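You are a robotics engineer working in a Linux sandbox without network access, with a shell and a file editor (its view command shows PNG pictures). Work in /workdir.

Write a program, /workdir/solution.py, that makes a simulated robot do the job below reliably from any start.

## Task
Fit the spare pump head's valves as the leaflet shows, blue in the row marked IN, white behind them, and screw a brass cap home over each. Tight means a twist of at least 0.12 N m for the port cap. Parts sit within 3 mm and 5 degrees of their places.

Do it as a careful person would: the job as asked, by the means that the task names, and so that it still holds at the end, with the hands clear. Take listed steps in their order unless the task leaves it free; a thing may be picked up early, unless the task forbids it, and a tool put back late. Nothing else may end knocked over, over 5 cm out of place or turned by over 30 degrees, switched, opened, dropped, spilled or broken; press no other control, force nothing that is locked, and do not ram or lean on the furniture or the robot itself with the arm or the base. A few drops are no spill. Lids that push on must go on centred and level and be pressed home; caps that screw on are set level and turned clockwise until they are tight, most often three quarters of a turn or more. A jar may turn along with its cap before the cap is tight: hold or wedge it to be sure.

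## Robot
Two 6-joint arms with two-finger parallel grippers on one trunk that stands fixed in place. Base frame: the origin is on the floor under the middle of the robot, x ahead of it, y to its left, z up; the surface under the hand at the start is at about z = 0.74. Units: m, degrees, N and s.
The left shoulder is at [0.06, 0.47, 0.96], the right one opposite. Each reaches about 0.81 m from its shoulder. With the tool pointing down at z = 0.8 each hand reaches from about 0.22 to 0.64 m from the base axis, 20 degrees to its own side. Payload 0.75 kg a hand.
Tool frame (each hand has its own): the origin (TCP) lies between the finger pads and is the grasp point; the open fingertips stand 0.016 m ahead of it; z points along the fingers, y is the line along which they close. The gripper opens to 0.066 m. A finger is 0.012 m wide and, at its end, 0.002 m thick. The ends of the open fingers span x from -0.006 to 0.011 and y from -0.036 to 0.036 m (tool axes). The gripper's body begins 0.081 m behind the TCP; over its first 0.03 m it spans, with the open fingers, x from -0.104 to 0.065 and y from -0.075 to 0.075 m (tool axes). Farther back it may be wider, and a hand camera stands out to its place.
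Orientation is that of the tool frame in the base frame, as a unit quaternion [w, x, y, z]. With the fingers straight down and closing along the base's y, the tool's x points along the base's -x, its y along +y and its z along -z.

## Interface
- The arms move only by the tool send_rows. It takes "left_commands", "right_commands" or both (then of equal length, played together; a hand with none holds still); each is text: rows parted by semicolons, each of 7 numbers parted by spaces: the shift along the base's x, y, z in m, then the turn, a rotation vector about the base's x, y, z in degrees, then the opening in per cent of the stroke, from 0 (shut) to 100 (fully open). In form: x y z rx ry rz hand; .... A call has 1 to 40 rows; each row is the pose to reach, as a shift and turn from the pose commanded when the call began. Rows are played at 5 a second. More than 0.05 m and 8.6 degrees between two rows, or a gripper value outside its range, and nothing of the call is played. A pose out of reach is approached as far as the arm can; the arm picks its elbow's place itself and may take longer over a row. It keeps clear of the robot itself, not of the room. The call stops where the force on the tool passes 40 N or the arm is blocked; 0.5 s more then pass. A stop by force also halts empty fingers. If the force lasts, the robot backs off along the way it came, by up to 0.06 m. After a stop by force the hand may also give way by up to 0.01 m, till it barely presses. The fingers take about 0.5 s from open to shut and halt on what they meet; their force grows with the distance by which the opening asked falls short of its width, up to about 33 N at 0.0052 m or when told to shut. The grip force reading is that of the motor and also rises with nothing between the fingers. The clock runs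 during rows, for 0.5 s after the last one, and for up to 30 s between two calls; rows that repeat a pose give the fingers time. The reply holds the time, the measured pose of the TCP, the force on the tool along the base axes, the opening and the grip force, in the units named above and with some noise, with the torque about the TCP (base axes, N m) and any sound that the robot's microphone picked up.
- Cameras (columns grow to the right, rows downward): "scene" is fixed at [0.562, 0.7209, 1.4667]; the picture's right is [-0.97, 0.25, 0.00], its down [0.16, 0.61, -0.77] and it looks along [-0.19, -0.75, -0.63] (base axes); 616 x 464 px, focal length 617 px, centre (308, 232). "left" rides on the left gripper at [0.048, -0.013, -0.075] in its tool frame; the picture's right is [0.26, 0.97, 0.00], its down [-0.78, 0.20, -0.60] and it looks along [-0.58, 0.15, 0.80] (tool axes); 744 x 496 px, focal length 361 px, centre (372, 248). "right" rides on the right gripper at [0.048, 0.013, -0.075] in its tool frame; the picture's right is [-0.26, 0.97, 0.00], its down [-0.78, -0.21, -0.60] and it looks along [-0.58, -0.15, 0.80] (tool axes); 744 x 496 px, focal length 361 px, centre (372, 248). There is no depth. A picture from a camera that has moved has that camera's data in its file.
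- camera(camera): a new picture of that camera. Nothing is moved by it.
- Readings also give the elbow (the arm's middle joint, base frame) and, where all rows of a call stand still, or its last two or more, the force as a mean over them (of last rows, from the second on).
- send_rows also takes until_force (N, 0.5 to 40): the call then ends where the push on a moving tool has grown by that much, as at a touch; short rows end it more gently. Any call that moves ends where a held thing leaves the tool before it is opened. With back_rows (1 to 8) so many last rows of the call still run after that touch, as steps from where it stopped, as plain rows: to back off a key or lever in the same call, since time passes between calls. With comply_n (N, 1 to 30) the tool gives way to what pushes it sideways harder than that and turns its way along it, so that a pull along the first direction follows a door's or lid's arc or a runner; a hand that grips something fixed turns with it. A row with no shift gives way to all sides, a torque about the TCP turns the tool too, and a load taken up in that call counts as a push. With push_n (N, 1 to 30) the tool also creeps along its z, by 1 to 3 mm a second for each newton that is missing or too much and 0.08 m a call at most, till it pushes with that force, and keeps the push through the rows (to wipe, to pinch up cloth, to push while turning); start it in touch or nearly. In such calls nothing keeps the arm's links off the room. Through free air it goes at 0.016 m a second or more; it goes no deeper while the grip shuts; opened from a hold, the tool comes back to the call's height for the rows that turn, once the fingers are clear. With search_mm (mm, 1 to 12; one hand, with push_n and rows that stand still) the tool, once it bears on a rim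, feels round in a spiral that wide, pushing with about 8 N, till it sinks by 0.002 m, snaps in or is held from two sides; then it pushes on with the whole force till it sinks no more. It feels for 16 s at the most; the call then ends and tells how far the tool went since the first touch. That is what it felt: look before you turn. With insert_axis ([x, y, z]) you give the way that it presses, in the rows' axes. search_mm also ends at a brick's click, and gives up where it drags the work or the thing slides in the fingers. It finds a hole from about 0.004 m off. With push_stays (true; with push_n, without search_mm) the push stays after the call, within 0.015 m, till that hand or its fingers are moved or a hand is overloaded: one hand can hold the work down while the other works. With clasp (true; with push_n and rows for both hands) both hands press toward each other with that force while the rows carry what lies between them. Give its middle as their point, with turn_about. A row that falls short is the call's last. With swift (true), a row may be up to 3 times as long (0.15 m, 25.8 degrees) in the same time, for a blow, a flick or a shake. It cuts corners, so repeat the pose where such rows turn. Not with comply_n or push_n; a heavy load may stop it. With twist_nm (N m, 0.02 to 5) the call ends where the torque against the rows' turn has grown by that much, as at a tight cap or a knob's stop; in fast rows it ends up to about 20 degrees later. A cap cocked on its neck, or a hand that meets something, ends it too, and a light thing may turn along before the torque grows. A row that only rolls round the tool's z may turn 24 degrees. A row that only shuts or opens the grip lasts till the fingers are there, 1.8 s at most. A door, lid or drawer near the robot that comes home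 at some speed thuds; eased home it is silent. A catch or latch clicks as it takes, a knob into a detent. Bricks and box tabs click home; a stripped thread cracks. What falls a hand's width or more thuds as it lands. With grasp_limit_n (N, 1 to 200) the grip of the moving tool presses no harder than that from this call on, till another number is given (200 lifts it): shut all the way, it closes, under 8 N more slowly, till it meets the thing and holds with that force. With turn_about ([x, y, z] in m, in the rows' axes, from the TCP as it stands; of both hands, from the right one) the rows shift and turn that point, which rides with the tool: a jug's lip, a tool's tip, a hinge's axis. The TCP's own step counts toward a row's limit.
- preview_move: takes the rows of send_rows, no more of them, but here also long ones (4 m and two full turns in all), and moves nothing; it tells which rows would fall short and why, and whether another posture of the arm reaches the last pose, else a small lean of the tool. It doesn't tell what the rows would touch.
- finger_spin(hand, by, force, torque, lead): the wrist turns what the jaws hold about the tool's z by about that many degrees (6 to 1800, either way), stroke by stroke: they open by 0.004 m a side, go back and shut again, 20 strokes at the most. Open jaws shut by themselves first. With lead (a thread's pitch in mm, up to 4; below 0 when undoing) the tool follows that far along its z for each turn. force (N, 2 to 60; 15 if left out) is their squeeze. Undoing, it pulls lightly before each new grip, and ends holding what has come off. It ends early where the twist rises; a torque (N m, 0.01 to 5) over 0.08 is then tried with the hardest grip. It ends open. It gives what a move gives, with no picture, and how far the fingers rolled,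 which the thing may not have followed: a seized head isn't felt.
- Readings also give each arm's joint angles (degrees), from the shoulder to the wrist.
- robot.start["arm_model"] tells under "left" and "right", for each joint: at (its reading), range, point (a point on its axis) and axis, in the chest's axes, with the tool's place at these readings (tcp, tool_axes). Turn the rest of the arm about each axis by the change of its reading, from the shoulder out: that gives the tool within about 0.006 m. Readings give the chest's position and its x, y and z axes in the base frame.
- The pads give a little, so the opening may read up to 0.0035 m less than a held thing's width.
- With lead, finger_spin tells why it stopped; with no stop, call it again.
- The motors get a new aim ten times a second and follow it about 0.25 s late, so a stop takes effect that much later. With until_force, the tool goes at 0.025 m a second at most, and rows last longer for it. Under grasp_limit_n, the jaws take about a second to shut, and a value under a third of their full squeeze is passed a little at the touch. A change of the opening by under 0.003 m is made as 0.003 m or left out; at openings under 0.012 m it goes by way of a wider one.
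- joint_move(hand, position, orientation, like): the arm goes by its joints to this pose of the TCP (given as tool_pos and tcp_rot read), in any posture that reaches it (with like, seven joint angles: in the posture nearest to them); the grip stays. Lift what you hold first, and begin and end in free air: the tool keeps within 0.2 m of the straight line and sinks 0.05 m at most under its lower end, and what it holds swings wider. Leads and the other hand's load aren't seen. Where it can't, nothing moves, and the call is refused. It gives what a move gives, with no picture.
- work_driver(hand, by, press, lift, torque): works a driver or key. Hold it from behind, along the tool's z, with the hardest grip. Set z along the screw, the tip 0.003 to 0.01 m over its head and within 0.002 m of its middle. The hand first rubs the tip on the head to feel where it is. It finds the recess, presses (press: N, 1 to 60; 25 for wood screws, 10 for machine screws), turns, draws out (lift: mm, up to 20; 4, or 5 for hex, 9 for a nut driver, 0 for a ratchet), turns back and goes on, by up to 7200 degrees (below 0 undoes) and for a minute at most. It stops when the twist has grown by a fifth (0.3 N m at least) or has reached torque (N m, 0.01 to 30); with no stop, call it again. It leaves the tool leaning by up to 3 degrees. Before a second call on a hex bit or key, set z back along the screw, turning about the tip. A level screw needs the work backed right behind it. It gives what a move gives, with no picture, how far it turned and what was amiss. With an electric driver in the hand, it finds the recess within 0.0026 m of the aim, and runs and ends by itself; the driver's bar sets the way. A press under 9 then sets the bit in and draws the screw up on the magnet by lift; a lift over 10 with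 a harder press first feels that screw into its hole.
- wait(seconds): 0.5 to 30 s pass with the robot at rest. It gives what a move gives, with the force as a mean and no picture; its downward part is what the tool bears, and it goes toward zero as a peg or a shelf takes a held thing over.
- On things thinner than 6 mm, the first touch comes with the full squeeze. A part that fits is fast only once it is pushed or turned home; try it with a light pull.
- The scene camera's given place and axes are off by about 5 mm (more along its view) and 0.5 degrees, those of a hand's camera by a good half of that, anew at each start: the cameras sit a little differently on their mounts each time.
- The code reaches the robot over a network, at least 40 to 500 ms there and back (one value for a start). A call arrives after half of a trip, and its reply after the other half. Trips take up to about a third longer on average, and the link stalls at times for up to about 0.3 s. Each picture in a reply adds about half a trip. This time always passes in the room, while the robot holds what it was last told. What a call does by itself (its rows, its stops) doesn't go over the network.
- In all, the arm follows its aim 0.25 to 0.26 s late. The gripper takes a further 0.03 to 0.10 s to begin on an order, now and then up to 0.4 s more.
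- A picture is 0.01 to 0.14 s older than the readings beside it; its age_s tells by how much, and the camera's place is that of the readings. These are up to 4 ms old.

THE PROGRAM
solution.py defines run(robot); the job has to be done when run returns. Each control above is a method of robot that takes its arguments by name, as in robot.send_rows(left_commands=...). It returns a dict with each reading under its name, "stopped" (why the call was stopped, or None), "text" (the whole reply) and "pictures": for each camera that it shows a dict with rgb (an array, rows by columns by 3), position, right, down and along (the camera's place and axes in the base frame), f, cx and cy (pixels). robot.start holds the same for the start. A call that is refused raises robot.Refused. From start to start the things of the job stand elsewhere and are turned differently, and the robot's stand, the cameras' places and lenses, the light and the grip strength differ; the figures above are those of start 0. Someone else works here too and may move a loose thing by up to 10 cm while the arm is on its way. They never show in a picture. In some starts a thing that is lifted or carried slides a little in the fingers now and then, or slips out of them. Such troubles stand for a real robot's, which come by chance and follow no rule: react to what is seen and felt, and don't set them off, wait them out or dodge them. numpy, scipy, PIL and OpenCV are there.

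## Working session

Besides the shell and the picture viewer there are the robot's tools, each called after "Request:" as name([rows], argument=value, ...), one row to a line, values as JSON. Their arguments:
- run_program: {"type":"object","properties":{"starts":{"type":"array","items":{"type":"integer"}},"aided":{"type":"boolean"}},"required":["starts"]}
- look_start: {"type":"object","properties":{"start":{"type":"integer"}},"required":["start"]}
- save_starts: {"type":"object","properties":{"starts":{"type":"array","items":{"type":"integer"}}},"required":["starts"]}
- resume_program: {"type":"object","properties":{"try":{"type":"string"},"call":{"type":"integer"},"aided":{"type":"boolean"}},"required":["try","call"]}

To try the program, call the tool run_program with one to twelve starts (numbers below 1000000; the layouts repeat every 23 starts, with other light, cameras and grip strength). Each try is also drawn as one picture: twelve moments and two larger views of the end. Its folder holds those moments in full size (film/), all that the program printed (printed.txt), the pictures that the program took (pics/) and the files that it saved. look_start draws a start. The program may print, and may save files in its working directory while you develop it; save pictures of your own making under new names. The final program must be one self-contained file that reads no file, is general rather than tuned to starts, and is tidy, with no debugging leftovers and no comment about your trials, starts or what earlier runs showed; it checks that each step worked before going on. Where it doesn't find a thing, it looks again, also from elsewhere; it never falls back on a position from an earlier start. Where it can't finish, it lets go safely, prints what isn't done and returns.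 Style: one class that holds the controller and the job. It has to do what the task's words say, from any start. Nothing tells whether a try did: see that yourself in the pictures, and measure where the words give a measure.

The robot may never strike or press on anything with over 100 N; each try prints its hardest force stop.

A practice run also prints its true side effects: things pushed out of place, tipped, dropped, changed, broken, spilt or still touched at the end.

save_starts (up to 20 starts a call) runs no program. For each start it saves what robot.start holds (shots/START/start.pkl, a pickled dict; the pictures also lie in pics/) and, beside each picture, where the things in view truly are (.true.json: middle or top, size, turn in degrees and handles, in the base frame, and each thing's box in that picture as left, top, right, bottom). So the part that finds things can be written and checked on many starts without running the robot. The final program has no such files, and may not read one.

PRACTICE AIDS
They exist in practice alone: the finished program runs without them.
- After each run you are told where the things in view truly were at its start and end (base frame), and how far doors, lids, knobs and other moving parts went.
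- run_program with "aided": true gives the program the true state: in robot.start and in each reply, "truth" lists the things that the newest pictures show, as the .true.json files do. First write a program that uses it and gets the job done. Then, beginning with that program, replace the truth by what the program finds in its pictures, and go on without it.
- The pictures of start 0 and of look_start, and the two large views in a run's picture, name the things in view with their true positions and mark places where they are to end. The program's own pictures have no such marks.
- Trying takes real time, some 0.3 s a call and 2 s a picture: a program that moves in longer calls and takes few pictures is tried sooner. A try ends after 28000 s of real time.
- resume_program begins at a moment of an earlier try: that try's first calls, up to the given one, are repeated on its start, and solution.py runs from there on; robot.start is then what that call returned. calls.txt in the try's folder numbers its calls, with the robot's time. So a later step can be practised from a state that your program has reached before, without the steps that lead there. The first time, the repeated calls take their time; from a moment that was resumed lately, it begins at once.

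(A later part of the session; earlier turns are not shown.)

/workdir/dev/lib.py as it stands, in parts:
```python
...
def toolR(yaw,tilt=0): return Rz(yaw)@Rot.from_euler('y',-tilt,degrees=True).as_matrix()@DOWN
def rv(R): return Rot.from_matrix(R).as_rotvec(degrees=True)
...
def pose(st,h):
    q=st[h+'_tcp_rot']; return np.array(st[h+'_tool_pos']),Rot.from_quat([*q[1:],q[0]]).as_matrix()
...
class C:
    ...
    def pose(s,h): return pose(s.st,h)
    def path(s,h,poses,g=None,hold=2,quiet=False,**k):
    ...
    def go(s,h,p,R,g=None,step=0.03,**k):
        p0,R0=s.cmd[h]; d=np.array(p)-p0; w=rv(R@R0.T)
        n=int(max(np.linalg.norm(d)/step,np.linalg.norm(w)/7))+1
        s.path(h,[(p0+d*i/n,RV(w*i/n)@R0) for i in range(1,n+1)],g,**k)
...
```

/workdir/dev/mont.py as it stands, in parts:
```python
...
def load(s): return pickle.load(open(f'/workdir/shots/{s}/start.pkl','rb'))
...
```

Request:
run_program(starts=[0,3])

```text
start 0: the program ran to its end; ended at 143 s after 92 calls; force stops 0; side effects: none; picture: runs/006_start0/film.png
truly, at the start (base frame, m): inlet valve middle [0.575, 0.164, 0.753], turned -171.0 degrees; inlet valve middle [0.614, 0.112, 0.753], turned -98.0 degrees; inlet valve middle [0.661, 0.084, 0.753], turned 91.0 degrees; outlet valve middle [0.428, -0.146, 0.753], turned -130.0 degrees; outlet valve middle [0.375, -0.048, 0.753], turned -83.0 degrees; outlet valve middle [0.413, -0.076, 0.753], turned -173.0 degrees; port cap middle [0.391, 0.195, 0.751], turned -135.0 degrees; port cap middle [0.479, 0.17, 0.751], turned 38.0 degrees; port cap middle [0.375, 0.127, 0.751], turned -136.0 degrees; port cap middle [0.436, 0.114, 0.751], turned 21.0 degrees; port cap middle [0.376, 0.027, 0.751], turned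 -169.0 degrees; port cap middle [0.306, 0.043, 0.751], turned -155.0 degrees; nozzle kit box middle [0.612, 0.23, 0.75], turned -42.0 degrees; brown mailer right inner wall middle [0.63, 0.34, 0.741], turned to -0.0 degrees (shut 90.0, open 0.0)
truly, at the end (base frame, m): inlet valve middle [0.575, 0.164, 0.753], turned -171.0 degrees; inlet valve middle [0.614, 0.112, 0.753], turned -98.0 degrees; inlet valve middle [0.661, 0.084, 0.753], turned 91.0 degrees; outlet valve middle [0.428, -0.146, 0.753], turned -130.0 degrees; outlet valve middle [0.375, -0.048, 0.753], turned -83.0 degrees; outlet valve middle [0.413, -0.076, 0.753], turned -173.0 degrees; port cap middle [0.391, 0.195, 0.751], turned -135.0 degrees; port cap middle [0.479, 0.17, 0.751], turned 38.0 degrees; port cap middle [0.375, 0.127, 0.751], turned -136.0 degrees; port cap middle [0.436, 0.114, 0.751], turned 21.0 degrees; port cap middle [0.376, 0.027, 0.751], turned -169.0 degrees; port cap middle [0.306, 0.043, 0.751], turned -155.0 degrees; tap lever middle [0.465, -0.489, 1.02], turned to -0.0 degrees (shut 0.0, open 90.0); nozzle kit box middle [0.612, 0.23, 0.75], turned -42.0 degrees; brown mailer right inner wall middle [0.63, 0.34, 0.741], turned to -0.0 degrees (shut 90.0, open 0.0); brown mailer right front ear middle [0.63, 0.455, 0.741], turned to -0.0 degrees (shut 90.0, open 0.0)
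truly, parts that move: brown mailer right inner wall turns from 90 (shut) to 0 (open) degrees: -0 at the start, -0 to -0 on the way, -0 at the end; tap lever turns from 0 (shut) to 90 (open) degrees: -0 at the start, -0 to -0 on the way, -0 at the end; brown mailer right front ear turns from 90 (shut) to 0 (open) degrees: -0 at the start, -0 to -0 on the way, -0 at the end; brown mailer right wall top turns from 90 (shut) to 0 (open) degrees: -0 at the start, -0 to -0 on the way, -0 at the end
.6, 4.3, 2.3]
right_ft_torque: [-0.13, 0.21, 0.02]
right_grip_width: 0.0659
right_finger_force: 0.1
right_joint angles: [26.9, -14.2, 0.0, 118.2, -0.1, 77.7, 7.1]
right_elbow: [0.046, -0.4771, 1.2651]
chest position: [0.0, -0.0, 0.9601]
chest axes: [[1.0, 0.0, 0.0], [0.0, 1.0, 0.0], [0.0, 0.0, 1.0]]
.3, 3.3, 1.2]
right_ft_torque: [-0.07, 0.13, -0.01]
right_grip_width: 0.0659
right_finger_force: 0.0
right_joint angles: [26.7, -14.4, 0.0, 118.4, -0.1, 77.6, 7.0]
right_elbow: [0.045, -0.4781, 1.265]
chest position: [0.0, -0.0, 0.9601]
chest axes: [[1.0, 0.0, 0.0], [0.0, 1.0, 0.0], [0.0, 0.0, 1.0]]
go left [0.48 0.06 0.87] err [ -2.8   5.2 -10.6] [1.  1.2 0.2] None [-7.48, 7.22, 1.47] [0.17, 0.17, 0.01] 0.0659
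go left [0.35 0.2  0.85] err [ -2.7  -0.5 -13.1] [ 1.5  1.6 -0.1] None [5.41, -6.99, -3.39] [0.04, 0.03, -0.03] 0.0659
go left [0.3  0.35 1.  ] err [ -0.7   1.4 -10.4] [ 0.9  1.9 -0.2] None [0.22, -0.59, -5.83] [-0.07, -0.16, -0.01] 0.0659
go right [ 0.48 -0.06  0.87] err [ -2.4  -6.9 -10.2] [-1.3  1.2 -0.3] None [-6.51, -6.65, 1.39] [-0.19, 0.18, 0.01] 0.0659
go right [ 0.35 -0.2   0.85] err [ -2.8  -0.6 -14.5] [-1.4  1.6  0.2] None [6.11, 6.33, -2.93] [-0.15, 0.17, 0.07] 0.0659
go right [ 0.3  -0.35  1.  ] err [ -2.   -1.2 -12. ] [-0.9  1.8  0. ] None [0.45, 0.71, -5.37] [0.13, -0.17, 0.02] 0.0659

start 3: the program ran to its end; ended at 148 s after 92 calls; force stops 0; side effects: none; picture: runs/006_start3/film.png
truly, at the start (base frame, m): inlet valve middle [0.476, 0.141, 0.753], turned 35.0 degrees; inlet valve middle [0.627, 0.116, 0.753], turned -119.0 degrees; inlet valve middle [0.66, 0.156, 0.753], turned -111.0 degrees; outlet valve middle [0.353, -0.058, 0.753], turned -119.0 degrees; outlet valve middle [0.395, -0.097, 0.753], turned -88.0 degrees; outlet valve middle [0.554, -0.123, 0.753], turned -81.0 degrees; port cap middle [0.394, 0.189, 0.751], turned -109.0 degrees; port cap middle [0.501, 0.212, 0.751], turned -157.0 degrees; port cap middle [0.416, 0.131, 0.751], turned 132.0 degrees; port cap middle [0.368, 0.109, 0.751], turned -136.0 degrees; port cap middle [0.313, 0.071, 0.751], turned -117.0 degrees; port cap middle [0.313, -0.012, 0.751], turned -120.0 degrees; nozzle kit box middle [0.612, 0.23, 0.75], turned -42.0 degrees; brown mailer right inner wall middle [0.63, 0.34, 0.741], turned to -0.0 degrees (shut 90.0, open 0.0); leaflet middle [0.729, -0.129, 0.873], turned -135.0 degrees; brown mailer right wall top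 middle [0.654, 0.364, 0.741], turned to -0.0 degrees (shut 90.0, open 0.0)
truly, at the end (base frame, m): inlet valve middle [0.476, 0.141, 0.753], turned 35.0 degrees; inlet valve middle [0.627, 0.116, 0.753], turned -119.0 degrees; inlet valve middle [0.66, 0.156, 0.753], turned -111.0 degrees; outlet valve middle [0.353, -0.058, 0.753], turned -119.0 degrees; outlet valve middle [0.395, -0.097, 0.753], turned -88.0 degrees; outlet valve middle [0.554, -0.123, 0.753], turned -81.0 degrees; port cap middle [0.394, 0.189, 0.751], turned -109.0 degrees; port cap middle [0.501, 0.212, 0.751], turned -157.0 degrees; port cap middle [0.416, 0.131, 0.751], turned 132.0 degrees; port cap middle [0.368, 0.109, 0.751], turned -136.0 degrees; port cap middle [0.313, 0.071, 0.751], turned -117.0 degrees; port cap middle [0.313, -0.012, 0.751], turned -120.0 degrees; tap lever middle [0.465, -0.489, 1.02], turned to -0.0 degrees (shut 0.0, open 90.0); nozzle kit box middle [0.612, 0.23, 0.75], turned -42.0 degrees; brown mailer right inner wall middle [0.63, 0.34, 0.741], turned to -0.0 degrees (shut 90.0, open 0.0); brown mailer right front ear middle [0.63, 0.455, 0.741], turned to -0.0 degrees (shut 90.0, open 0.0)
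truly, parts that move: brown mailer right inner wall turns from 90 (shut) to 0 (open) degrees: -0 at the start, -0 to -0 on the way, -0 at the end; brown mailer right wall top turns from 90 (shut) to 0 (open) degrees: -0 at the start, -0 to -0 on the way, -0 at the end; tap lever turns from 0 (shut) to 90 (open) degrees: -0 at the start, -0 to -0 on the way, -0 at the end; brown mailer right front ear turns from 90 (shut) to 0 (open) degrees: -0 at the start, -0 to -0 on the way, -0 at the end
, 3.0]
right_ft_torque: [-0.06, 0.23, -0.01]
right_grip_width: 0.0659
right_finger_force: 0.0
right_joint angles: [26.9, -14.4, 0.0, 118.2, -0.1, 77.7, 6.9]
right_elbow: [0.0452, -0.4782, 1.2649]
chest position: [0.0001, 0.0001, 0.9599]
chest axes: [[1.0, 0.0, 0.0], [0.0, 1.0, 0.0], [0.0, 0.0, 1.0]]
, 1.8]
right_ft_torque: [-0.09, 0.27, -0.04]
right_grip_width: 0.0659
right_finger_force: 0.1
right_joint angles: [26.8, -14.4, 0.0, 118.3, -0.1, 77.6, 6.9]
right_elbow: [0.0452, -0.4782, 1.2649]
chest position: [0.0001, 0.0001, 0.9599]
chest axes: [[1.0, 0.0, 0.0], [0.0, 1.0, 0.0], [0.0, 0.0, 1.0]]
go left [0.48 0.06 0.87] err [-3.5  4.9 -9.6] [1.  0.9 0.1] None [-7.57, 6.67, 1.3] [0.15, 0.11, -0.01] 0.0659
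go left [0.35 0.2  0.85] err [ -3.7   2.  -13.5] [1.3 1.5 0.1] None [5.81, -5.92, -2.86] [0.16, 0.15, -0.05] 0.0659
go left [0.3  0.35 1.  ] err [ -2.5   1.9 -11.2] [ 0.8  2.  -0. ] None [-0.25, 0.1, -5.71] [-0.06, -0.25, -0.01] 0.0659
go right [ 0.48 -0.06  0.87] err [-2.7 -4.3 -9.6] [-1.2  0.9 -0.3] None [-6.62, -6.72, 1.24] [-0.11, 0.12, 0.0] 0.0659
go right [ 0.35 -0.2   0.85] err [ -4.3  -1.6 -13.8] [-1.4  1.5  0.1] None [5.19, 5.51, -2.44] [-0.15, 0.23, -0.03] 0.0659
go right [ 0.3  -0.35  1.  ] err [ -1.5  -2.1 -11.1] [-0.9  1.7  0.2] None [-0.28, 0.52, -5.01] [0.08, -0.32, 0.0] 0.0659
```

```bash
cd /workdir; python3 -c "
import pickle,numpy as np
np.set_printoptions(suppress=True,linewidth=220,precision=2,formatter={'float':lambda x:'%5.2f'%x})
a=pickle.load(open('runs/006_start0/fr.pkl','rb')); b=pickle.load(open('runs/006_start3/fr.pkl','rb'))
s=np.array([1,-1,1,1,1,1])
for i in range(42):
    if i%21==0: print(a[i][2],a[i+42][2])
    print('%4.1f'%a[i][1],(a[i][3]-a[i][2])*s,(b[i][3]-b[i][2])*s,(a[i+42][3]-a[i+42][2])*s)
"; python3 -c "import matplotlib"
```

```text
[48.17 30.16 85.93  4.75 37.97  2.61] [48.17 30.17 85.90  4.74 37.98  2.62]
 4.0 [-0.28 -2.63  0.03 -0.42 -0.29 -0.18] [-0.16 -2.74 -0.33  0.03  0.17 -0.34] [-0.08 -2.51 -0.10 -0.34  0.10  0.24]
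 4.3 [-0.32 -2.80 -0.07  0.27 -0.03 -0.56] [-0.13 -2.77 -0.22  0.31 -0.19 -0.32] [-0.12 -2.42  0.51 -0.11 -0.30 -0.01]
 4.6 [-0.16 -2.74 -0.01 -0.23 -0.18 -0.05] [-0.16 -2.63 -0.04  0.02  0.02 -0.30] [-0.25 -2.45  0.39  0.30 -0.43 -0.38]
 3.6 [ 0.13 -1.70  0.66  0.12  0.63  0.05] [ 0.14 -1.57  0.63  0.09  0.52  0.18] [ 0.14 -1.45  1.00 -0.06  0.46  0.02]
 3.0 [ 0.20 -1.07  0.86 -0.11  0.29  0.04] [ 0.13 -1.02  1.02  0.44 -0.02  0.18] [ 0.10 -0.83  0.90  0.23  0.51  0.09]
 2.5 [ 0.14 -0.61  0.82  0.28  0.57 -0.03] [ 0.08 -0.51  0.76 -0.07  0.10 -0.02] [ 0.04 -0.38  0.91  0.02  0.48  0.52]
 2.0 [ 0.25 -0.28  0.68 -0.14  0.63  0.49] [ 0.07 -0.38  0.75  0.18  0.42  0.09] [-0.04 -0.01  1.03  0.27  0.03 -0.40]
 1.5 [ 0.13 -0.10  1.02  0.49  0.33  0.06] [ 0.08 -0.38  0.80  0.24  0.49  0.23] [ 0.15 -0.08  1.13 -0.05  0.17  0.07]
 1.0 [ 0.24 -0.16  0.87  0.23  0.54  0.05] [ 0.12 -0.38  0.59  0.20  0.37 -0.10] [-0.04 -0.32  0.83  0.21 -0.03 -0.32]
 0.8 [ 0.19 -0.20  0.80  0.07  0.52  0.20] [ 0.21 -0.36  0.54 -0.15  0.57  0.26] [ 0.01 -0.21  0.85  0.21  0.09 -0.13]
 0.6 [ 0.20 -0.21  0.93  0.10  0.31  0.16] [-0.03 -0.50  0.42  0.32  0.54 -0.33] [-0.01 -0.24  1.05  0.34  0.01 -0.11]
-3.0 [ 0.01 -0.36  0.31  0.04  0.57  0.03] [ 0.07 -0.29  0.93  0.35  0.30 -0.12] [ 0.05 -0.30  0.94  0.03  0.33  0.35]
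-2.0 [-0.22 -1.35 -0.32  0.23  0.43 -0.38] [ 0.00 -1.33  0.01  0.08  0.23 -0.05] [-0.12 -1.33  0.27 -0.00 -0.37 -0.15]
-1.5 [-0.24 -1.79 -0.04 -0.03  0.07 -0.48] [-0.17 -1.83  0.37  0.04 -0.42 -0.34] [-0.07 -1.78  0.07 -0.51 -0.23 -0.01]
-1.0 [-0.18 -2.30  0.40  0.11 -0.05 -0.09] [-0.14 -2.28  0.03  0.11  0.37 -0.57] [-0.19 -2.27 -0.09  0.24  0.32 -0.19]
-0.5 [-0.19 -2.66  0.12 -0.24  0.00 -0.11] [-0.07 -2.74  0.08 -0.25 -0.22  0.09] [-0.37 -2.74 -0.20  0.13  0.04 -0.33]
 0.0 [-0.13 -2.52  0.34 -0.01 -0.25 -0.29] [-0.21 -2.69  0.20  0.25 -0.21 -0.39] [-0.27 -2.99 -0.30 -0.01  0.07 -0.43]
 0.2 [-0.25 -2.55  0.31  0.24 -0.21 -0.57] [-0.16 -2.60  0.31  0.05 -0.50 -0.39] [-0.25 -2.81  0.06 -0.01 -0.02 -0.51]
 0.4 [-0.15 -2.62  0.29 -0.08 -0.35 -0.49] [-0.20 -2.73  0.20  0.10 -0.16 -0.67] [-0.13 -2.74  0.20 -0.10 -0.38 -0.46]
 0.4 [-0.13 -2.55  0.35 -0.10 -0.34 -0.46] [-0.18 -2.67  0.20  0.08 -0.11 -0.63] [-0.11 -2.70  0.17 -0.05 -0.21 -0.48]
 0.4 [-0.13 -2.46  0.42 -0.10 -0.33 -0.46] [-0.15 -2.63  0.16  0.06 -0.02 -0.59] [-0.13 -2.67  0.16 -0.03 -0.16 -0.50]
[46.53  6.10 127.63  5.91 30.35 -0.08] [46.54  6.11 127.60  5.90 30.37 -0.07]
 4.0 [ 0.09 -1.68 -0.25 -0.72  0.25  0.45] [ 0.01 -1.87 -0.21 -0.58  0.12  0.35] [ 0.28 -2.54 -0.26 -0.44 -0.56  0.63]
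 4.3 [-0.04 -1.67  0.01 -0.05 -0.08  0.16] [-0.05 -1.83  0.02  0.14 -0.14 -0.25] [ 0.27 -2.32 -0.03 -0.54 -0.83  0.31]
 4.6 [ 0.12 -1.81 -0.23 -0.39 -0.10  0.27] [-0.02 -1.64  0.06 -0.06  0.12 -0.14] [ 0.10 -1.95  0.05 -0.18 -0.57  0.42]
 3.6 [ 0.36 -0.77  0.65 -0.17  0.76  0.61] [ 0.12 -0.66  0.71 -0.03  0.21  0.20] [ 0.19 -0.97  0.88  0.01 -0.01  0.00]
 3.0 [ 0.19 -0.19  0.62  0.08  0.59 -0.00] [ 0.14 -0.26  0.61 -0.25  0.09  0.42] [ 0.23 -0.32  0.75 -0.09  0.11  0.26]
 2.5 [ 0.25 -0.04  0.52  0.01  0.29  0.45] [-0.05 -0.22  0.72  0.58  0.27 -0.68] [ 0.36  0.08  0.74 -0.23  0.24  0.64]
 2.0 [ 0.22 -0.04  0.62  0.08  0.53  0.25] [ 0.11 -0.21  0.75  0.26 -0.03 -0.02] [ 0.24 -0.04  0.70  0.11  0.35 -0.12]
 1.5 [ 0.09  0.08  0.77  0.59  0.17 -0.69] [ 0.04 -0.19  0.77  0.28  0.09 -0.49] [ 0.11 -0.14  0.47  0.19  0.54 -0.07]
 1.0 [ 0.29  0.10  0.72 -0.09  0.53  0.21] [-0.00 -0.16  0.73  0.54  0.29 -0.24] [ 0.36  0.07  0.95 -0.35 -0.08  0.43]
 0.8 [ 0.15  0.08  0.72 -0.02  0.64  0.28] [ 0.04 -0.14  0.77  0.16  0.01 -0.25] [ 0.18 -0.06  0.71 -0.07  0.14  0.45]
 0.6 [ 0.17  0.05  0.87 -0.11  0.01  0.37] [ 0.06 -0.28  0.61  0.21  0.27  0.00] [ 0.22 -0.19  0.72 -0.07 -0.19 -0.03]
-3.0 [ 0.06 -0.05  0.96  0.13  0.27 -0.11] [ 0.14 -0.39  0.82 -0.02 -0.05  0.05] [ 0.13 -0.28  0.59  0.15  0.26  0.15]
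-2.0 [-0.09 -1.05 -0.04 -0.44 -0.40 -0.21] [-0.19 -1.37 -0.17 -0.04 -0.19 -0.03] [-0.21 -1.34 -0.25 -0.20 -0.16 -0.28]
-1.5 [-0.12 -1.54 -0.07 -0.10 -0.37 -0.12] [-0.04 -1.78  0.07 -0.69 -0.41  0.24] [-0.32 -1.87 -0.13  0.29 -0.20 -0.39]
-1.0 [-0.30 -2.01  0.04  0.27 -0.31 -0.31] [-0.17 -2.01 -0.01 -0.42 -0.52 -0.01] [-0.27 -2.13 -0.24  0.19  0.13 -0.31]
-0.5 [-0.47 -2.16 -0.13  0.29 -0.16 -1.01] [-0.12 -1.95  0.12 -0.39 -0.63  0.16] [-0.52 -2.16 -0.17  0.49 -0.26 -1.23]
 0.0 [-0.22 -2.03 -0.07 -0.16 -0.12  0.03] [-0.09 -2.06  0.05 -0.04 -0.33  0.15] [-0.36 -2.00 -0.24  0.42 -0.00 -0.64]
 0.2 [-0.26 -2.00  0.01 -0.47 -0.37  0.08] [-0.09 -2.07 -0.11 -0.47 -0.12  0.35] [-0.22 -1.85 -0.06  0.26 -0.26 -0.64]
 0.4 [-0.34 -1.95  0.04 -0.00 -0.20 -0.40] [-0.13 -1.93  0.03  0.26 -0.25 -0.19] [-0.09 -1.99 -0.19 -0.54  0.37  0.66]
 0.4 [-0.33 -1.91  0.07  0.07 -0.08 -0.45] [-0.12 -1.86  0.14  0.26 -0.29 -0.18] [-0.12 -1.90 -0.09 -0.33  0.23  0.36]
 0.4 [-0.33 -1.83  0.12  0.07 -0.05 -0.45] [-0.07 -1.82  0.20  0.23 -0.32 -0.11] [-0.08 -1.83 -0.09 -0.36  0.30  0.42]
Traceback (most recent call last):
  File "<string>", line 1, in <module>
    import matplotlib
ModuleNotFoundError: No module named 'matplotlib'
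```

```bash
cd /workdir; cat > solution.py <<'E'
import sys; sys.path.insert(0,'/workdir/dev')
from lib import *; from kin import *
np.set_printoptions(suppress=True,linewidth=220,precision=2,formatter={'float':lambda x:'%5.2f'%x})
def run(robot):
    c=C(robot); h='left'; a=Arm(robot.start,h)
    c.go('right',[0.25,-0.35,1.05],toolR(0),quiet=True)
    R=toolR(-45,30); p=np.array([.5,.03,.95]); c.go(h,p,R); p[2]=.9; c.go(h,p,R)
    for d,n,kw in [(.001,8,{}),(.0001,6,{}),(0,3,{}),(.005,4,{}),(.005,4,dict(step=.001))]:
        print(d,kw)
        for i in range(n):
            p=p-[0,0,d]; c.go(h,p,R,quiet=True,**kw); p1,R1=c.pose(h); q=np.array(c.st[h+'_joint angles'])[J]
            print((p1-p)*1000,rv(R1@R.T),q-a.ik(p,R,q))
E
```

```text
(no output)
```

Request:
run_program(starts=[0])

```text
start 0: the program ran to its end; ended at 44 s after 28 calls; force stops 0; side effects: none; picture: runs/007_start0/film.png
truly, at the start (base frame, m): inlet valve middle [0.575, 0.164, 0.753], turned -171.0 degrees; inlet valve middle [0.614, 0.112, 0.753], turned -98.0 degrees; inlet valve middle [0.661, 0.084, 0.753], turned 91.0 degrees; outlet valve middle [0.428, -0.146, 0.753], turned -130.0 degrees; outlet valve middle [0.375, -0.048, 0.753], turned -83.0 degrees; outlet valve middle [0.413, -0.076, 0.753], turned -173.0 degrees; port cap middle [0.391, 0.195, 0.751], turned -135.0 degrees; port cap middle [0.479, 0.17, 0.751], turned 38.0 degrees; port cap middle [0.375, 0.127, 0.751], turned -136.0 degrees; port cap middle [0.436, 0.114, 0.751], turned 21.0 degrees; port cap middle [0.376, 0.027, 0.751], turned -169.0 degrees; port cap middle [0.306, 0.043, 0.751], turned -155.0 degrees; nozzle kit box middle [0.612, 0.23, 0.75], turned -42.0 degrees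; brown mailer right inner wall middle [0.63, 0.34, 0.741], turned to -0.0 degrees (shut 90.0, open 0.0)
truly, at the end (base frame, m): inlet valve middle [0.575, 0.164, 0.753], turned -171.0 degrees; inlet valve middle [0.614, 0.112, 0.753], turned -98.0 degrees; inlet valve middle [0.661, 0.084, 0.753], turned 91.0 degrees; outlet valve middle [0.375, -0.048, 0.753], turned -83.0 degrees; outlet valve middle [0.413, -0.076, 0.753], turned -173.0 degrees; port cap middle [0.391, 0.195, 0.751], turned -135.0 degrees; port cap middle [0.479, 0.17, 0.751], turned 38.0 degrees; port cap middle [0.375, 0.127, 0.751], turned -136.0 degrees; port cap middle [0.436, 0.114, 0.751], turned 21.0 degrees; port cap middle [0.376, 0.027, 0.751], turned -169.0 degrees; port cap middle [0.306, 0.043, 0.751], turned -155.0 degrees; leaflet middle [0.692, -0.083, 0.873], turned -131.0 degrees; nozzle kit box middle [0.612, 0.23, 0.75], turned -42.0 degrees; tap lever middle [0.465, -0.489, 1.02], turned to -0.0 degrees (shut 0.0, open 90.0); brown mailer right inner wall middle [0.63, 0.34, 0.741], turned to -0.0 degrees (shut 90.0, open 0.0); brown mailer right wall top middle [0.654, 0.364, 0.741], turned to -0.0 degrees (shut 90.0, open 0.0)
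truly, parts that move: brown mailer right inner wall turns from 90 (shut) to 0 (open) degrees: -0 at the start, -0 to -0 on the way, -0 at the end; tap lever turns from 0 (shut) to 90 (open) degrees: -0 at the start, -0 to -0 on the way, -0 at the end; brown mailer right wall top turns from 90 (shut) to 0 (open) degrees: -0 at the start, -0 to -0 on the way, -0 at the end
go left [ 0.50  0.03  0.95] err [-2.10  4.20 -2.80] [ 0.20  0.80 -0.10] None [-9.41, 9.13, -1.26] [0.24, 0.17, 0.01] 0.0659
go left [ 0.50  0.03  0.90] err [ 0.40  1.00  0.80] [-0.40  0.20 -0.20] None [1.88, -1.81, 3.52] [0.18, 0.1, -0.01] 0.0659
0.001 {}
[ 0.40  1.50  0.80] [-0.35  0.27 -0.17] [-0.30 -0.26  0.32  0.89 -0.22 -0.75]
[ 0.30  1.40  1.40] [-0.35  0.27 -0.17] [-0.30 -0.32  0.34  0.89 -0.07 -0.75]
[ 0.00  1.70  1.10] [-0.35  0.27 -0.17] [-0.30 -0.38  0.46  0.89 -0.12 -0.75]
[-0.70  2.00  0.50] [-0.35  0.27 -0.17] [-0.30 -0.45  0.68  0.89 -0.18 -0.75]
[-0.90  2.00  1.00] [-0.20  0.35 -0.12] [-0.30 -0.51  0.59  0.89 -0.03 -0.75]
[-0.90  2.00  0.80] [-0.35  0.27 -0.17] [-0.30 -0.48  0.71  0.89 -0.18 -0.75]
[-0.90  1.80  1.40] [-0.39  0.16 -0.16] [-0.30 -0.54  0.73  0.89 -0.24 -0.75]
[-1.20  1.80  1.90] [-0.31  0.37 -0.19] [-0.20 -0.61  0.66  0.89 -0.09 -0.75]
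0.0001 {}
[-1.20  2.10  1.50] [-0.31  0.37 -0.19] [-0.20 -0.62  0.75  0.89 -0.08 -0.75]
[-1.30  2.10  1.20] [-0.31  0.37 -0.19] [-0.20 -0.52  0.74  0.89 -0.16 -0.75]
[-1.50  1.90  0.90] [-0.20  0.35 -0.12] [-0.20 -0.53  0.73  0.89 -0.15 -0.75]
[-1.70  1.90  0.50] [-0.20  0.35 -0.12] [-0.20 -0.54  0.82  0.89 -0.13 -0.75]
[-1.70  2.10  0.10] [-0.20  0.35 -0.12] [-0.20 -0.54  0.82  0.89 -0.22 -0.75]
[-1.90  2.20 -0.30] [-0.15  0.46 -0.13] [-0.20 -0.55  0.91  0.89 -0.21 -0.75]
0 {}
[-2.00  2.00 -0.70] [-0.15  0.46 -0.13] [-0.20 -0.45  0.91  0.89 -0.21 -0.75]
[-2.10  2.10 -1.10] [-0.15  0.46 -0.13] [-0.20 -0.45  1.01  0.89 -0.31 -0.75]
[-2.30  2.20 -1.50] [-0.11  0.56 -0.14] [-0.20 -0.45  1.01  0.89 -0.31 -0.75]
0.005 {}
[-1.70  1.40  2.20] [-0.35  0.27 -0.17] [-0.20 -0.59  0.63  0.89  0.01 -0.75]
[-0.70  0.50  4.10] [-0.39  0.16 -0.16] [-0.20 -0.65  0.37  0.89  0.13 -0.75]
[-1.00  0.70  3.40] [-0.54  0.10 -0.18] [-0.20 -0.61  0.53  0.89 -0.17 -0.75]
[-0.90  0.60  4.20] [-0.50  0.21 -0.19] [-0.20 -0.69  0.41  0.89  0.03 -0.75]
0.005 {'step': 0.001}
[-1.20  0.40  3.60] [-0.50  0.21 -0.19] [-0.20 -0.67  0.51  0.89 -0.09 -0.75]
[-1.90  1.40  2.80] [-0.32  0.26 -0.28] [-0.20 -0.77  0.83  0.99 -0.11 -0.95]
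[-1.70  1.20  3.10] [-0.28  0.36 -0.29] [-0.20 -0.68  0.67  0.99  0.06 -0.95]
[-1.50  1.00  3.60] [-0.55  0.08 -0.22] [-0.20 -0.80  0.73  0.99 -0.28 -0.95]
```

```bash
cd /workdir; head -14 $(ls -d runs/*/ | tail -1)printed.txt
```

```text
go left [ 0.50  0.03  0.95] err [-2.10  4.20 -2.80] [ 0.20  0.80 -0.10] None [-9.41, 9.13, -1.26] [0.24, 0.17, 0.01] 0.0659
go left [ 0.50  0.03  0.90] err [ 0.40  1.00  0.80] [-0.40  0.20 -0.20] None [1.88, -1.81, 3.52] [0.18, 0.1, -0.01] 0.0659
0.001 {}
[ 0.40  1.50  0.80] [-0.35  0.27 -0.17] [-0.30 -0.26  0.32  0.89 -0.22 -0.75]
[ 0.30  1.40  1.40] [-0.35  0.27 -0.17] [-0.30 -0.32  0.34  0.89 -0.07 -0.75]
[ 0.00  1.70  1.10] [-0.35  0.27 -0.17] [-0.30 -0.38  0.46  0.89 -0.12 -0.75]
[-0.70  2.00  0.50] [-0.35  0.27 -0.17] [-0.30 -0.45  0.68  0.89 -0.18 -0.75]
[-0.90  2.00  1.00] [-0.20  0.35 -0.12] [-0.30 -0.51  0.59  0.89 -0.03 -0.75]
[-0.90  2.00  0.80] [-0.35  0.27 -0.17] [-0.30 -0.48  0.71  0.89 -0.18 -0.75]
[-0.90  1.80  1.40] [-0.39  0.16 -0.16] [-0.30 -0.54  0.73  0.89 -0.24 -0.75]
[-1.20  1.80  1.90] [-0.31  0.37 -0.19] [-0.20 -0.61  0.66  0.89 -0.09 -0.75]
0.0001 {}
[-1.20  2.10  1.50] [-0.31  0.37 -0.19] [-0.20 -0.62  0.75  0.89 -0.08 -0.75]
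[-1.30  2.10  1.20] [-0.31  0.37 -0.19] [-0.20 -0.52  0.74  0.89 -0.16 -0.75]
```

```bash
cd /workdir
cat > dev/vis.py <<'E'
import itertools
from types import SimpleNamespace
import cv2
import numpy as np
from scipy import ndimage

MM = 0.001
PORTS = np.array([[x, y, 38] for y in (-25, 25) for x in (-48, 0, 48)]) * MM


def frame(turn=(0, 0, 0), shift=(0, 0, 0)):
    """4x4 transform from a rotation vector (radians) and a shift."""
    out = np.eye(4)
    out[:3, :3] = cv2.Rodrigues(np.array(turn, float))[0]
    out[:3, 3] = shift
    return out


def nudge(x):
    return frame(x[:3], x[3:6])


def twist_of(pose):
    """Inverse of nudge."""
    r = pose[:3, :3]
    axis = np.array([r[2, 1] - r[1, 2], r[0, 2] - r[2, 0], r[1, 0] - r[0, 1]]) / 2
    sine, cosine = np.linalg.norm(axis), (np.trace(r) - 1) / 2
    if cosine < -0.99:
        return np.r_[cv2.Rodrigues(r)[0].ravel(), pose[:3, 3]]
    return np.r_[axis * np.arctan2(sine, cosine) / max(sine, 1e-12), pose[:3, 3]]


def inv(pose):
    out = np.eye(4)
    out[:3, :3] = pose[:3, :3].T
    out[:3, 3] = -pose[:3, :3].T @ pose[:3, 3]
    return out


def apply(pose, points):
    return np.asarray(points) @ pose[:3, :3].T + pose[:3, 3]


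def make_view(picture):
    rgb = picture["rgb"].astype(np.float32)
    pose = np.eye(4)
    pose[:3] = np.array([picture[k] for k in ("right", "down", "along", "position")]).T
    return SimpleNamespace(rgb=rgb, log=np.log(cv2.GaussianBlur(rgb, (0, 0), 0.7) + 25), pose=pose, f=picture["f"],
                           centre=np.array([picture["cx"], picture["cy"]]) - 0.5,
                           hidden=np.zeros(rgb.shape[:2], np.uint8), oriented=None)


def project(view, points):
    return points[..., :2] / np.maximum(points[..., 2:], 1e-3) * view.f + view.centre


def sample(image, uv):
    uv = uv.astype(np.float32)
    return cv2.remap(image, uv[..., 0], uv[..., 1], cv2.INTER_LINEAR, borderMode=cv2.BORDER_REPLICATE)


def circle(radius, z, count=40, centre=(0, 0)):
    """Edge samples as rows of point and tangent, anticlockwise from above."""
    a = np.arange(count) * 2 * np.pi / count
    return np.c_[centre[0] + radius * np.cos(a), centre[1] + radius * np.sin(a), np.full(count, z),
                 -np.sin(a), np.cos(a), np.zeros(count)]


def segment(a, b, count):
    a, b = np.array(a, float), np.array(b, float)
    along = np.linspace(0.08, 0.92, count)[:, None]
    return np.c_[a + (b - a) * along, np.tile((b - a) / np.linalg.norm(b - a), (count, 1))]


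def polygon(corners, count):
    return np.vstack([segment(a, b, count) for a, b in zip(corners, np.roll(corners, -1, 0))])


def facing(edges, eye):
    """How far the eye lies outside each sample of an anticlockwise, level outline."""
    return (eye[0] - edges[:, 0]) * edges[:, 4] - (eye[1] - edges[:, 1]) * edges[:, 3]


def behind(edges, eye, centre, radius, low, high):
    """Which samples an upright cylinder hides from the eye."""
    start, way = edges[:, :3], eye - edges[:, :3]
    rise = np.where(np.abs(way[:, 2]) < 1e-9, 1e-9, way[:, 2])
    first, last = np.sort([(low - start[:, 2]) / rise, (high - start[:, 2]) / rise], axis=0)
    first, last = np.maximum(first, 0), np.minimum(last, 1)
    offset = np.asarray(centre)[:2] - start[:, :2]
    nearest = np.clip((offset * way[:, :2]).sum(1) / ((way[:, :2] ** 2).sum(1) + 1e-12), first, last)
    return (last > first) & (np.linalg.norm(way[:, :2] * nearest[:, None] - offset, axis=1) < radius)


def rectangle(x, y0, y1, z):
    return np.array([[-x, y0, z], [x, y0, z], [x, y1, z], [-x, y1, z]]) * MM


def head_outline(eye, capped=()):
    """The pump head's edges that an eye at this place of the head's frame can see."""
    rims = [circle(18 * MM, port[2], 44, port) for port in PORTS]
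    rims += [circle(12.5 * MM, port[2], 36, port) for i, port in enumerate(PORTS) if i not in capped]
    rims += [circle(15 * MM, port[2] + 2 * MM, 36, port) for i, port in enumerate(PORTS) if i in capped][:0]
    plate = polygon(rectangle(97, -69, 69, 6), 20)
    low = np.vstack([plate[facing(plate, eye) < 0], polygon(rectangle(25, -66, -50, 6), 9),
                     polygon(rectangle(25, 50, 66, 6), 9)])
    for x, y in itertools.product((-0.06, -0.03, 0, 0.03, 0.06), (-0.025, 0.025)):
        low = low[~behind(low, eye, (x, y), 0.025, 0.007, 0.036)]
    edges = np.vstack(rims + [low])
    for i in capped:
        edges = edges[~behind(edges, eye, PORTS[i], 15.5 * MM, 0.0385, 0.052)]
    return edges


def in_picture(view, edges, pose):
    """Points (camera frame), pixels and picture normals of the samples that the view shows."""
    points = apply(pose, edges[:, :3])
    uv = project(view, points)
    height, width = view.hidden.shape
    keep = np.flatnonzero((points[:, 2] > 0.012) & (uv > 3).all(1) & (uv < [width - 4, height - 4]).all(1))
    keep = keep[view.hidden[uv[keep, 1].astype(int), uv[keep, 0].astype(int)] == 0]
    tangent = project(view, points[keep] + 1e-5 * edges[keep, 3:6] @ pose[:3, :3].T) - uv[keep]
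    tangent /= np.linalg.norm(tangent, axis=1, keepdims=True) + 1e-12
    return edges[keep], points[keep], uv[keep], np.c_[tangent[:, 1], -tangent[:, 0]]


def edge_peaks(view, uv, normal, reach):
    """Offsets along the normals at which the picture has an edge, with strengths from 0 to 1."""
    steps = np.arange(-reach - 1, reach + 1.01, 0.5)
    line = uv[:, None] + normal[:, None] * steps[:, None]
    side = normal[:, None, ::-1] * [1, -1]
    profile = sum(sample(view.log, line + side * k) for k in (-2, -1, 0, 1, 2)) / 5
    slope = np.sqrt(((profile[:, 2:] - profile[:, :-2]) ** 2).mean(2))
    left, mid, right = slope[:, :-2], slope[:, 1:-1], slope[:, 2:]
    peak = (mid > left) & (mid >= right)
    offset = steps[2:-2] + np.where(peak, 0.25 * (left - right) / np.minimum(left - 2 * mid + right, -1e-9), 0)
    return offset, peak * mid ** 2 / (mid ** 2 + 0.04 ** 2)


def fit_outline(view, outline, guess, spread, start=None, blurs=(2.5, 2, 1.5, 1, 0.8, 0.8)):
    """Refine a thing's pose in the camera frame on the picture's edges.

    spread holds the guess's standard deviations: turns, then shifts, in the thing's frame.
    """
    pose = guess if start is None else start
    prior = np.diag(1 / np.square(spread))
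    for blur in blurs:
        edges, points, uv, normal = in_picture(view, outline(inv(pose)[:3, 3]), pose)
        if len(edges) < 12:
            return SimpleNamespace(pose=guess, score=0, share=0, count=0, info=prior * 0)
        pull = np.c_[normal, -(normal * points[:, :2]).sum(1) / points[:, 2]] * view.f / points[:, 2:] @ pose[:3, :3]
        jacobian = np.c_[np.cross(edges[:, :3], pull), pull]
        offset, strength = edge_peaks(view, uv, normal, np.ceil(2.5 * blur))
        home, step = twist_of(inv(pose) @ guess), np.zeros(6)
        for _ in range(6):
            weight = strength * np.exp(-0.5 * ((offset - (jacobian @ step)[:, None]) / blur) ** 2)
            total = weight.sum(1)
            miss, trust = (weight * offset).sum(1) / (total + 1e-9), total / (total + 0.3)
            info = jacobian.T @ (jacobian * trust[:, None]) / (2 * blur) ** 2
            step = np.linalg.solve(info + prior, jacobian.T @ (trust * miss) / (2 * blur) ** 2 + prior @ home)
        pose = pose @ nudge(step)
    hits = weight.max(1)
    home = twist_of(inv(pose) @ guess)
    return SimpleNamespace(pose=pose, score=hits.sum() - 0.25 * len(hits) - 0.5 * home @ prior @ home,
                           share=hits.mean(), count=len(hits), info=info)


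def oriented_edges(grey, blur=1.0):
    """Twelve maps of edge strength, one for each direction of the normal."""
    grey = cv2.GaussianBlur(grey, (0, 0), blur)
    gx, gy = cv2.Sobel(grey, -1, 1, 0) / 8, cv2.Sobel(grey, -1, 0, 1) / 8
    power = gx * gx + gy * gy + 1e-9
    maps = []
    for angle in np.arange(12) * np.pi / 12:
        match = (gx * np.float32(np.cos(angle)) + gy * np.float32(np.sin(angle))) ** 2 / power
        match = np.square(np.square(match)) * power / (power + 0.015 ** 2)
        match = cv2.GaussianBlur(cv2.dilate(match, np.ones((3, 3))), (0, 0), 1.0)
        maps.append(match - cv2.blur(match, (25, 25)))
    return np.array(maps)


def direction_bin(normal):
    return np.round(np.arctan2(normal[:, 1], normal[:, 0]) * 12 / np.pi).astype(int) % 12


def find_head(view, camera, table):
    """Search a whole picture for the six rims. Returns the best fit and its pose in the camera's parent frame."""
    cell = 1.5 * MM
    x, y = np.meshgrid(np.arange(0.1, 0.9, cell), np.arange(-0.65, 0.65, cell))
    uv = project(view, apply(inv(camera), np.dstack([x, y, np.full(x.shape, table + PORTS[0, 2])])))
    top = sample(view.log.mean(2), uv)
    rho = np.hypot(*np.mgrid[-15:16, -15:16]) * cell
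    rim, bore, around = (rho > 0.013) & (rho < 0.0175), rho < 0.0115, (rho > 0.019) & (rho < 0.0225)
    mean = lambda image, mask: cv2.filter2D(image, -1, (mask / mask.sum()).astype(np.float32))
    level = mean(top, rim)
    rough = np.sqrt(np.maximum(mean(top * top, rim) - level ** 2, 0))
    ring = np.clip(np.minimum(level - mean(top, bore), level - mean(top, around) + 0.1) / (rough + 0.1), 0, 2)
    ring = cv2.dilate(ring * ((uv > 0) & (uv < view.hidden.shape[::-1])).all(2), np.ones((3, 3)))
    found = []
    for yaw in np.radians(np.arange(0, 180, 3)):
        shifts = np.round(apply(frame((0, 0, yaw)), PORTS)[:, :2] / cell).astype(int)
        total = sum(np.roll(ring, (-dy, -dx), (0, 1)) for dx, dy in shifts)
        at = np.unravel_index(total.argmax(), total.shape)
        found.append((total[at], yaw, x[at], y[at]))
    fits = []
    for _, yaw, px, py in sorted(found, reverse=True)[:5]:
        guess = inv(camera) @ frame((0, 0, yaw), (px, py, table))
        fits.append(fit_outline(view, head_outline, guess, [0.02, 0.02, 0.05, 0.005, 0.005, 0.008]))
    return max(fits, key=lambda fit: fit.score)
E
cat > dev/t1.py <<'E'
import sys,time; sys.path.insert(0,'/workdir/dev')
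from vis import *; from mont import load
for s in range(40):
    v=make_view(load(s)['pictures']['scene']); t=time.time(); f=find_head(v,v.pose,0.74); T=v.pose@f.pose
    P=apply(T,PORTS); dl=np.hypot(P[:,0]-.06,P[:,1]-.47); dr=np.hypot(P[:,0]-.06,P[:,1]+.47); d=np.sort(np.minimum(dl,dr))
    print(s,T[:3,3].round(3),'%.0f'%np.degrees(np.arctan2(T[1,0],T[0,0])),'%.2f %.0f'%(f.share,f.score),d.round(3),'L max %.3f'%dl.max(),'%.1f'%(time.time()-t))
E
python3 dev/t1.py
```

```text
0 [0.51  0.024 0.739] 45 0.69 235 [0.608 0.61  0.61  0.62  0.658 0.66 ] L max 0.660 0.7
1 [0.509 0.013 0.742] 45 0.71 240 [0.611 0.613 0.615 0.617 0.659 0.667] L max 0.668 0.6
2 [0.505 0.023 0.739] 45 0.76 281 [0.605 0.607 0.608 0.615 0.655 0.657] L max 0.658 0.5
3 [0.494 0.015 0.738] 45 0.70 245 [0.603 0.604 0.605 0.606 0.651 0.654] L max 0.657 0.5
4 [0.475 0.075 0.739] 44 0.65 216 [0.547 0.548 0.551 0.597 0.598 0.601] L max 0.601 0.5
5 [0.503 0.021 0.741] 45 0.54 161 [0.606 0.607 0.609 0.612 0.656 0.657] L max 0.658 0.5
6 [0.506 0.025 0.741] 45 0.68 225 [0.605 0.607 0.607 0.618 0.655 0.657] L max 0.657 0.5
7 [0.508 0.028 0.743] 45 0.72 257 [0.604 0.605 0.607 0.621 0.654 0.656] L max 0.656 0.5
8 [0.435 0.076 0.743] 45 0.69 230 [0.518 0.519 0.521 0.568 0.569 0.571] L max 0.571 0.8
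9 [0.477 0.125 0.744] 45 0.70 239 [0.514 0.516 0.523 0.564 0.566 0.572] L max 0.572 0.5
10 [0.503 0.    0.743] 45 0.60 182 [0.598 0.6   0.62  0.621 0.646 0.671] L max 0.673 0.5
11 [0.464 0.063 0.745] 46 0.72 260 [0.548 0.55  0.551 0.598 0.6   0.601] L max 0.601 0.5
12 [0.511 0.093 0.743] 45 0.71 245 [0.56  0.562 0.569 0.61  0.612 0.618] L max 0.618 0.5
13 [0.505 0.053 0.735] 135 0.51 143 [0.561 0.563 0.609 0.611 0.657 0.659] L max 0.659 0.5
14 [0.505 0.021 0.74 ] 45 0.67 227 [0.607 0.609 0.609 0.614 0.657 0.659] L max 0.659 0.5
15 [0.507 0.034 0.74 ] 45 0.70 239 [0.599 0.6   0.602 0.625 0.649 0.652] L max 0.652 0.5
16 [0.503 0.074 0.743] 45 0.76 277 [0.568 0.569 0.574 0.618 0.619 0.623] L max 0.623 0.5
17 [0.501 0.02  0.735] 45 0.79 302 [0.605 0.606 0.607 0.611 0.655 0.656] L max 0.657 0.5
18 [ 0.473 -0.238  0.741] -0 0.66 221 [0.42  0.446 0.462 0.486 0.505 0.528] L max 0.866 0.5
19 [0.542 0.068 0.743] 45 0.64 212 [0.6   0.603 0.61  0.65  0.653 0.659] L max 0.659 0.5
20 [0.536 0.062 0.741] 45 0.69 240 [0.6   0.602 0.608 0.65  0.652 0.657] L max 0.657 0.5
21 [0.536 0.047 0.743] 45 0.65 211 [0.611 0.612 0.617 0.655 0.662 0.666] L max 0.666 0.6
22 [0.502 0.097 0.737] 45 0.78 288 [0.551 0.554 0.56  0.601 0.603 0.609] L max 0.609 0.5
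23 [0.498 0.012 0.743] 45 0.81 307 [0.603 0.605 0.608 0.609 0.651 0.659] L max 0.661 0.5
24 [0.508 0.049 0.736] 45 0.67 234 [0.59  0.59  0.594 0.636 0.64  0.643] L max 0.643 0.6
25 [0.513 0.024 0.741] 44 0.70 244 [0.61  0.611 0.613 0.621 0.66  0.663] L max 0.663 0.5
26 [0.516 0.025 0.743] 45 0.73 264 [0.612 0.614 0.614 0.624 0.662 0.664] L max 0.664 0.5
27 [0.449 0.057 0.736] 45 0.74 274 [0.543 0.544 0.546 0.593 0.594 0.596] L max 0.596 0.5
28 [0.51  0.013 0.743] 45 0.72 255 [0.612 0.614 0.616 0.618 0.66  0.668] L max 0.668 0.5
29 [0.512 0.018 0.741] 45 0.64 203 [0.614 0.616 0.616 0.617 0.664 0.666] L max 0.666 0.5
30 [0.52  0.026 0.738] 46 0.67 232 [0.615 0.616 0.617 0.628 0.665 0.666] L max 0.666 0.5
31 [0.431 0.098 0.743] 45 0.76 282 [0.5   0.502 0.502 0.55  0.552 0.552] L max 0.552 0.5
32 [0.458 0.104 0.746] 45 0.75 276 [0.515 0.515 0.52  0.565 0.565 0.569] L max 0.569 0.5
33 [0.499 0.023 0.741] 44 0.66 213 [0.602 0.603 0.604 0.611 0.652 0.654] L max 0.654 0.5
34 [0.466 0.052 0.745] 45 0.72 254 [0.558 0.559 0.56  0.608 0.609 0.61 ] L max 0.610 0.5
35 [0.49  0.085 0.743] 45 0.64 204 [0.551 0.552 0.557 0.601 0.602 0.607] L max 0.607 0.5
36 [0.51  0.024 0.751] 45 0.69 238 [0.608 0.61  0.61  0.618 0.658 0.66 ] L max 0.660 0.5
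37 [0.516 0.027 0.742] 45 0.80 304 [0.61  0.611 0.613 0.626 0.66  0.662] L max 0.662 0.5
38 [0.494 0.028 0.746] 45 0.65 211 [0.595 0.596 0.597 0.612 0.645 0.646] L max 0.647 0.5
39 [0.502 0.099 0.743] 45 0.71 246 [0.55  0.552 0.558 0.6   0.602 0.608] L max 0.608 0.5
```

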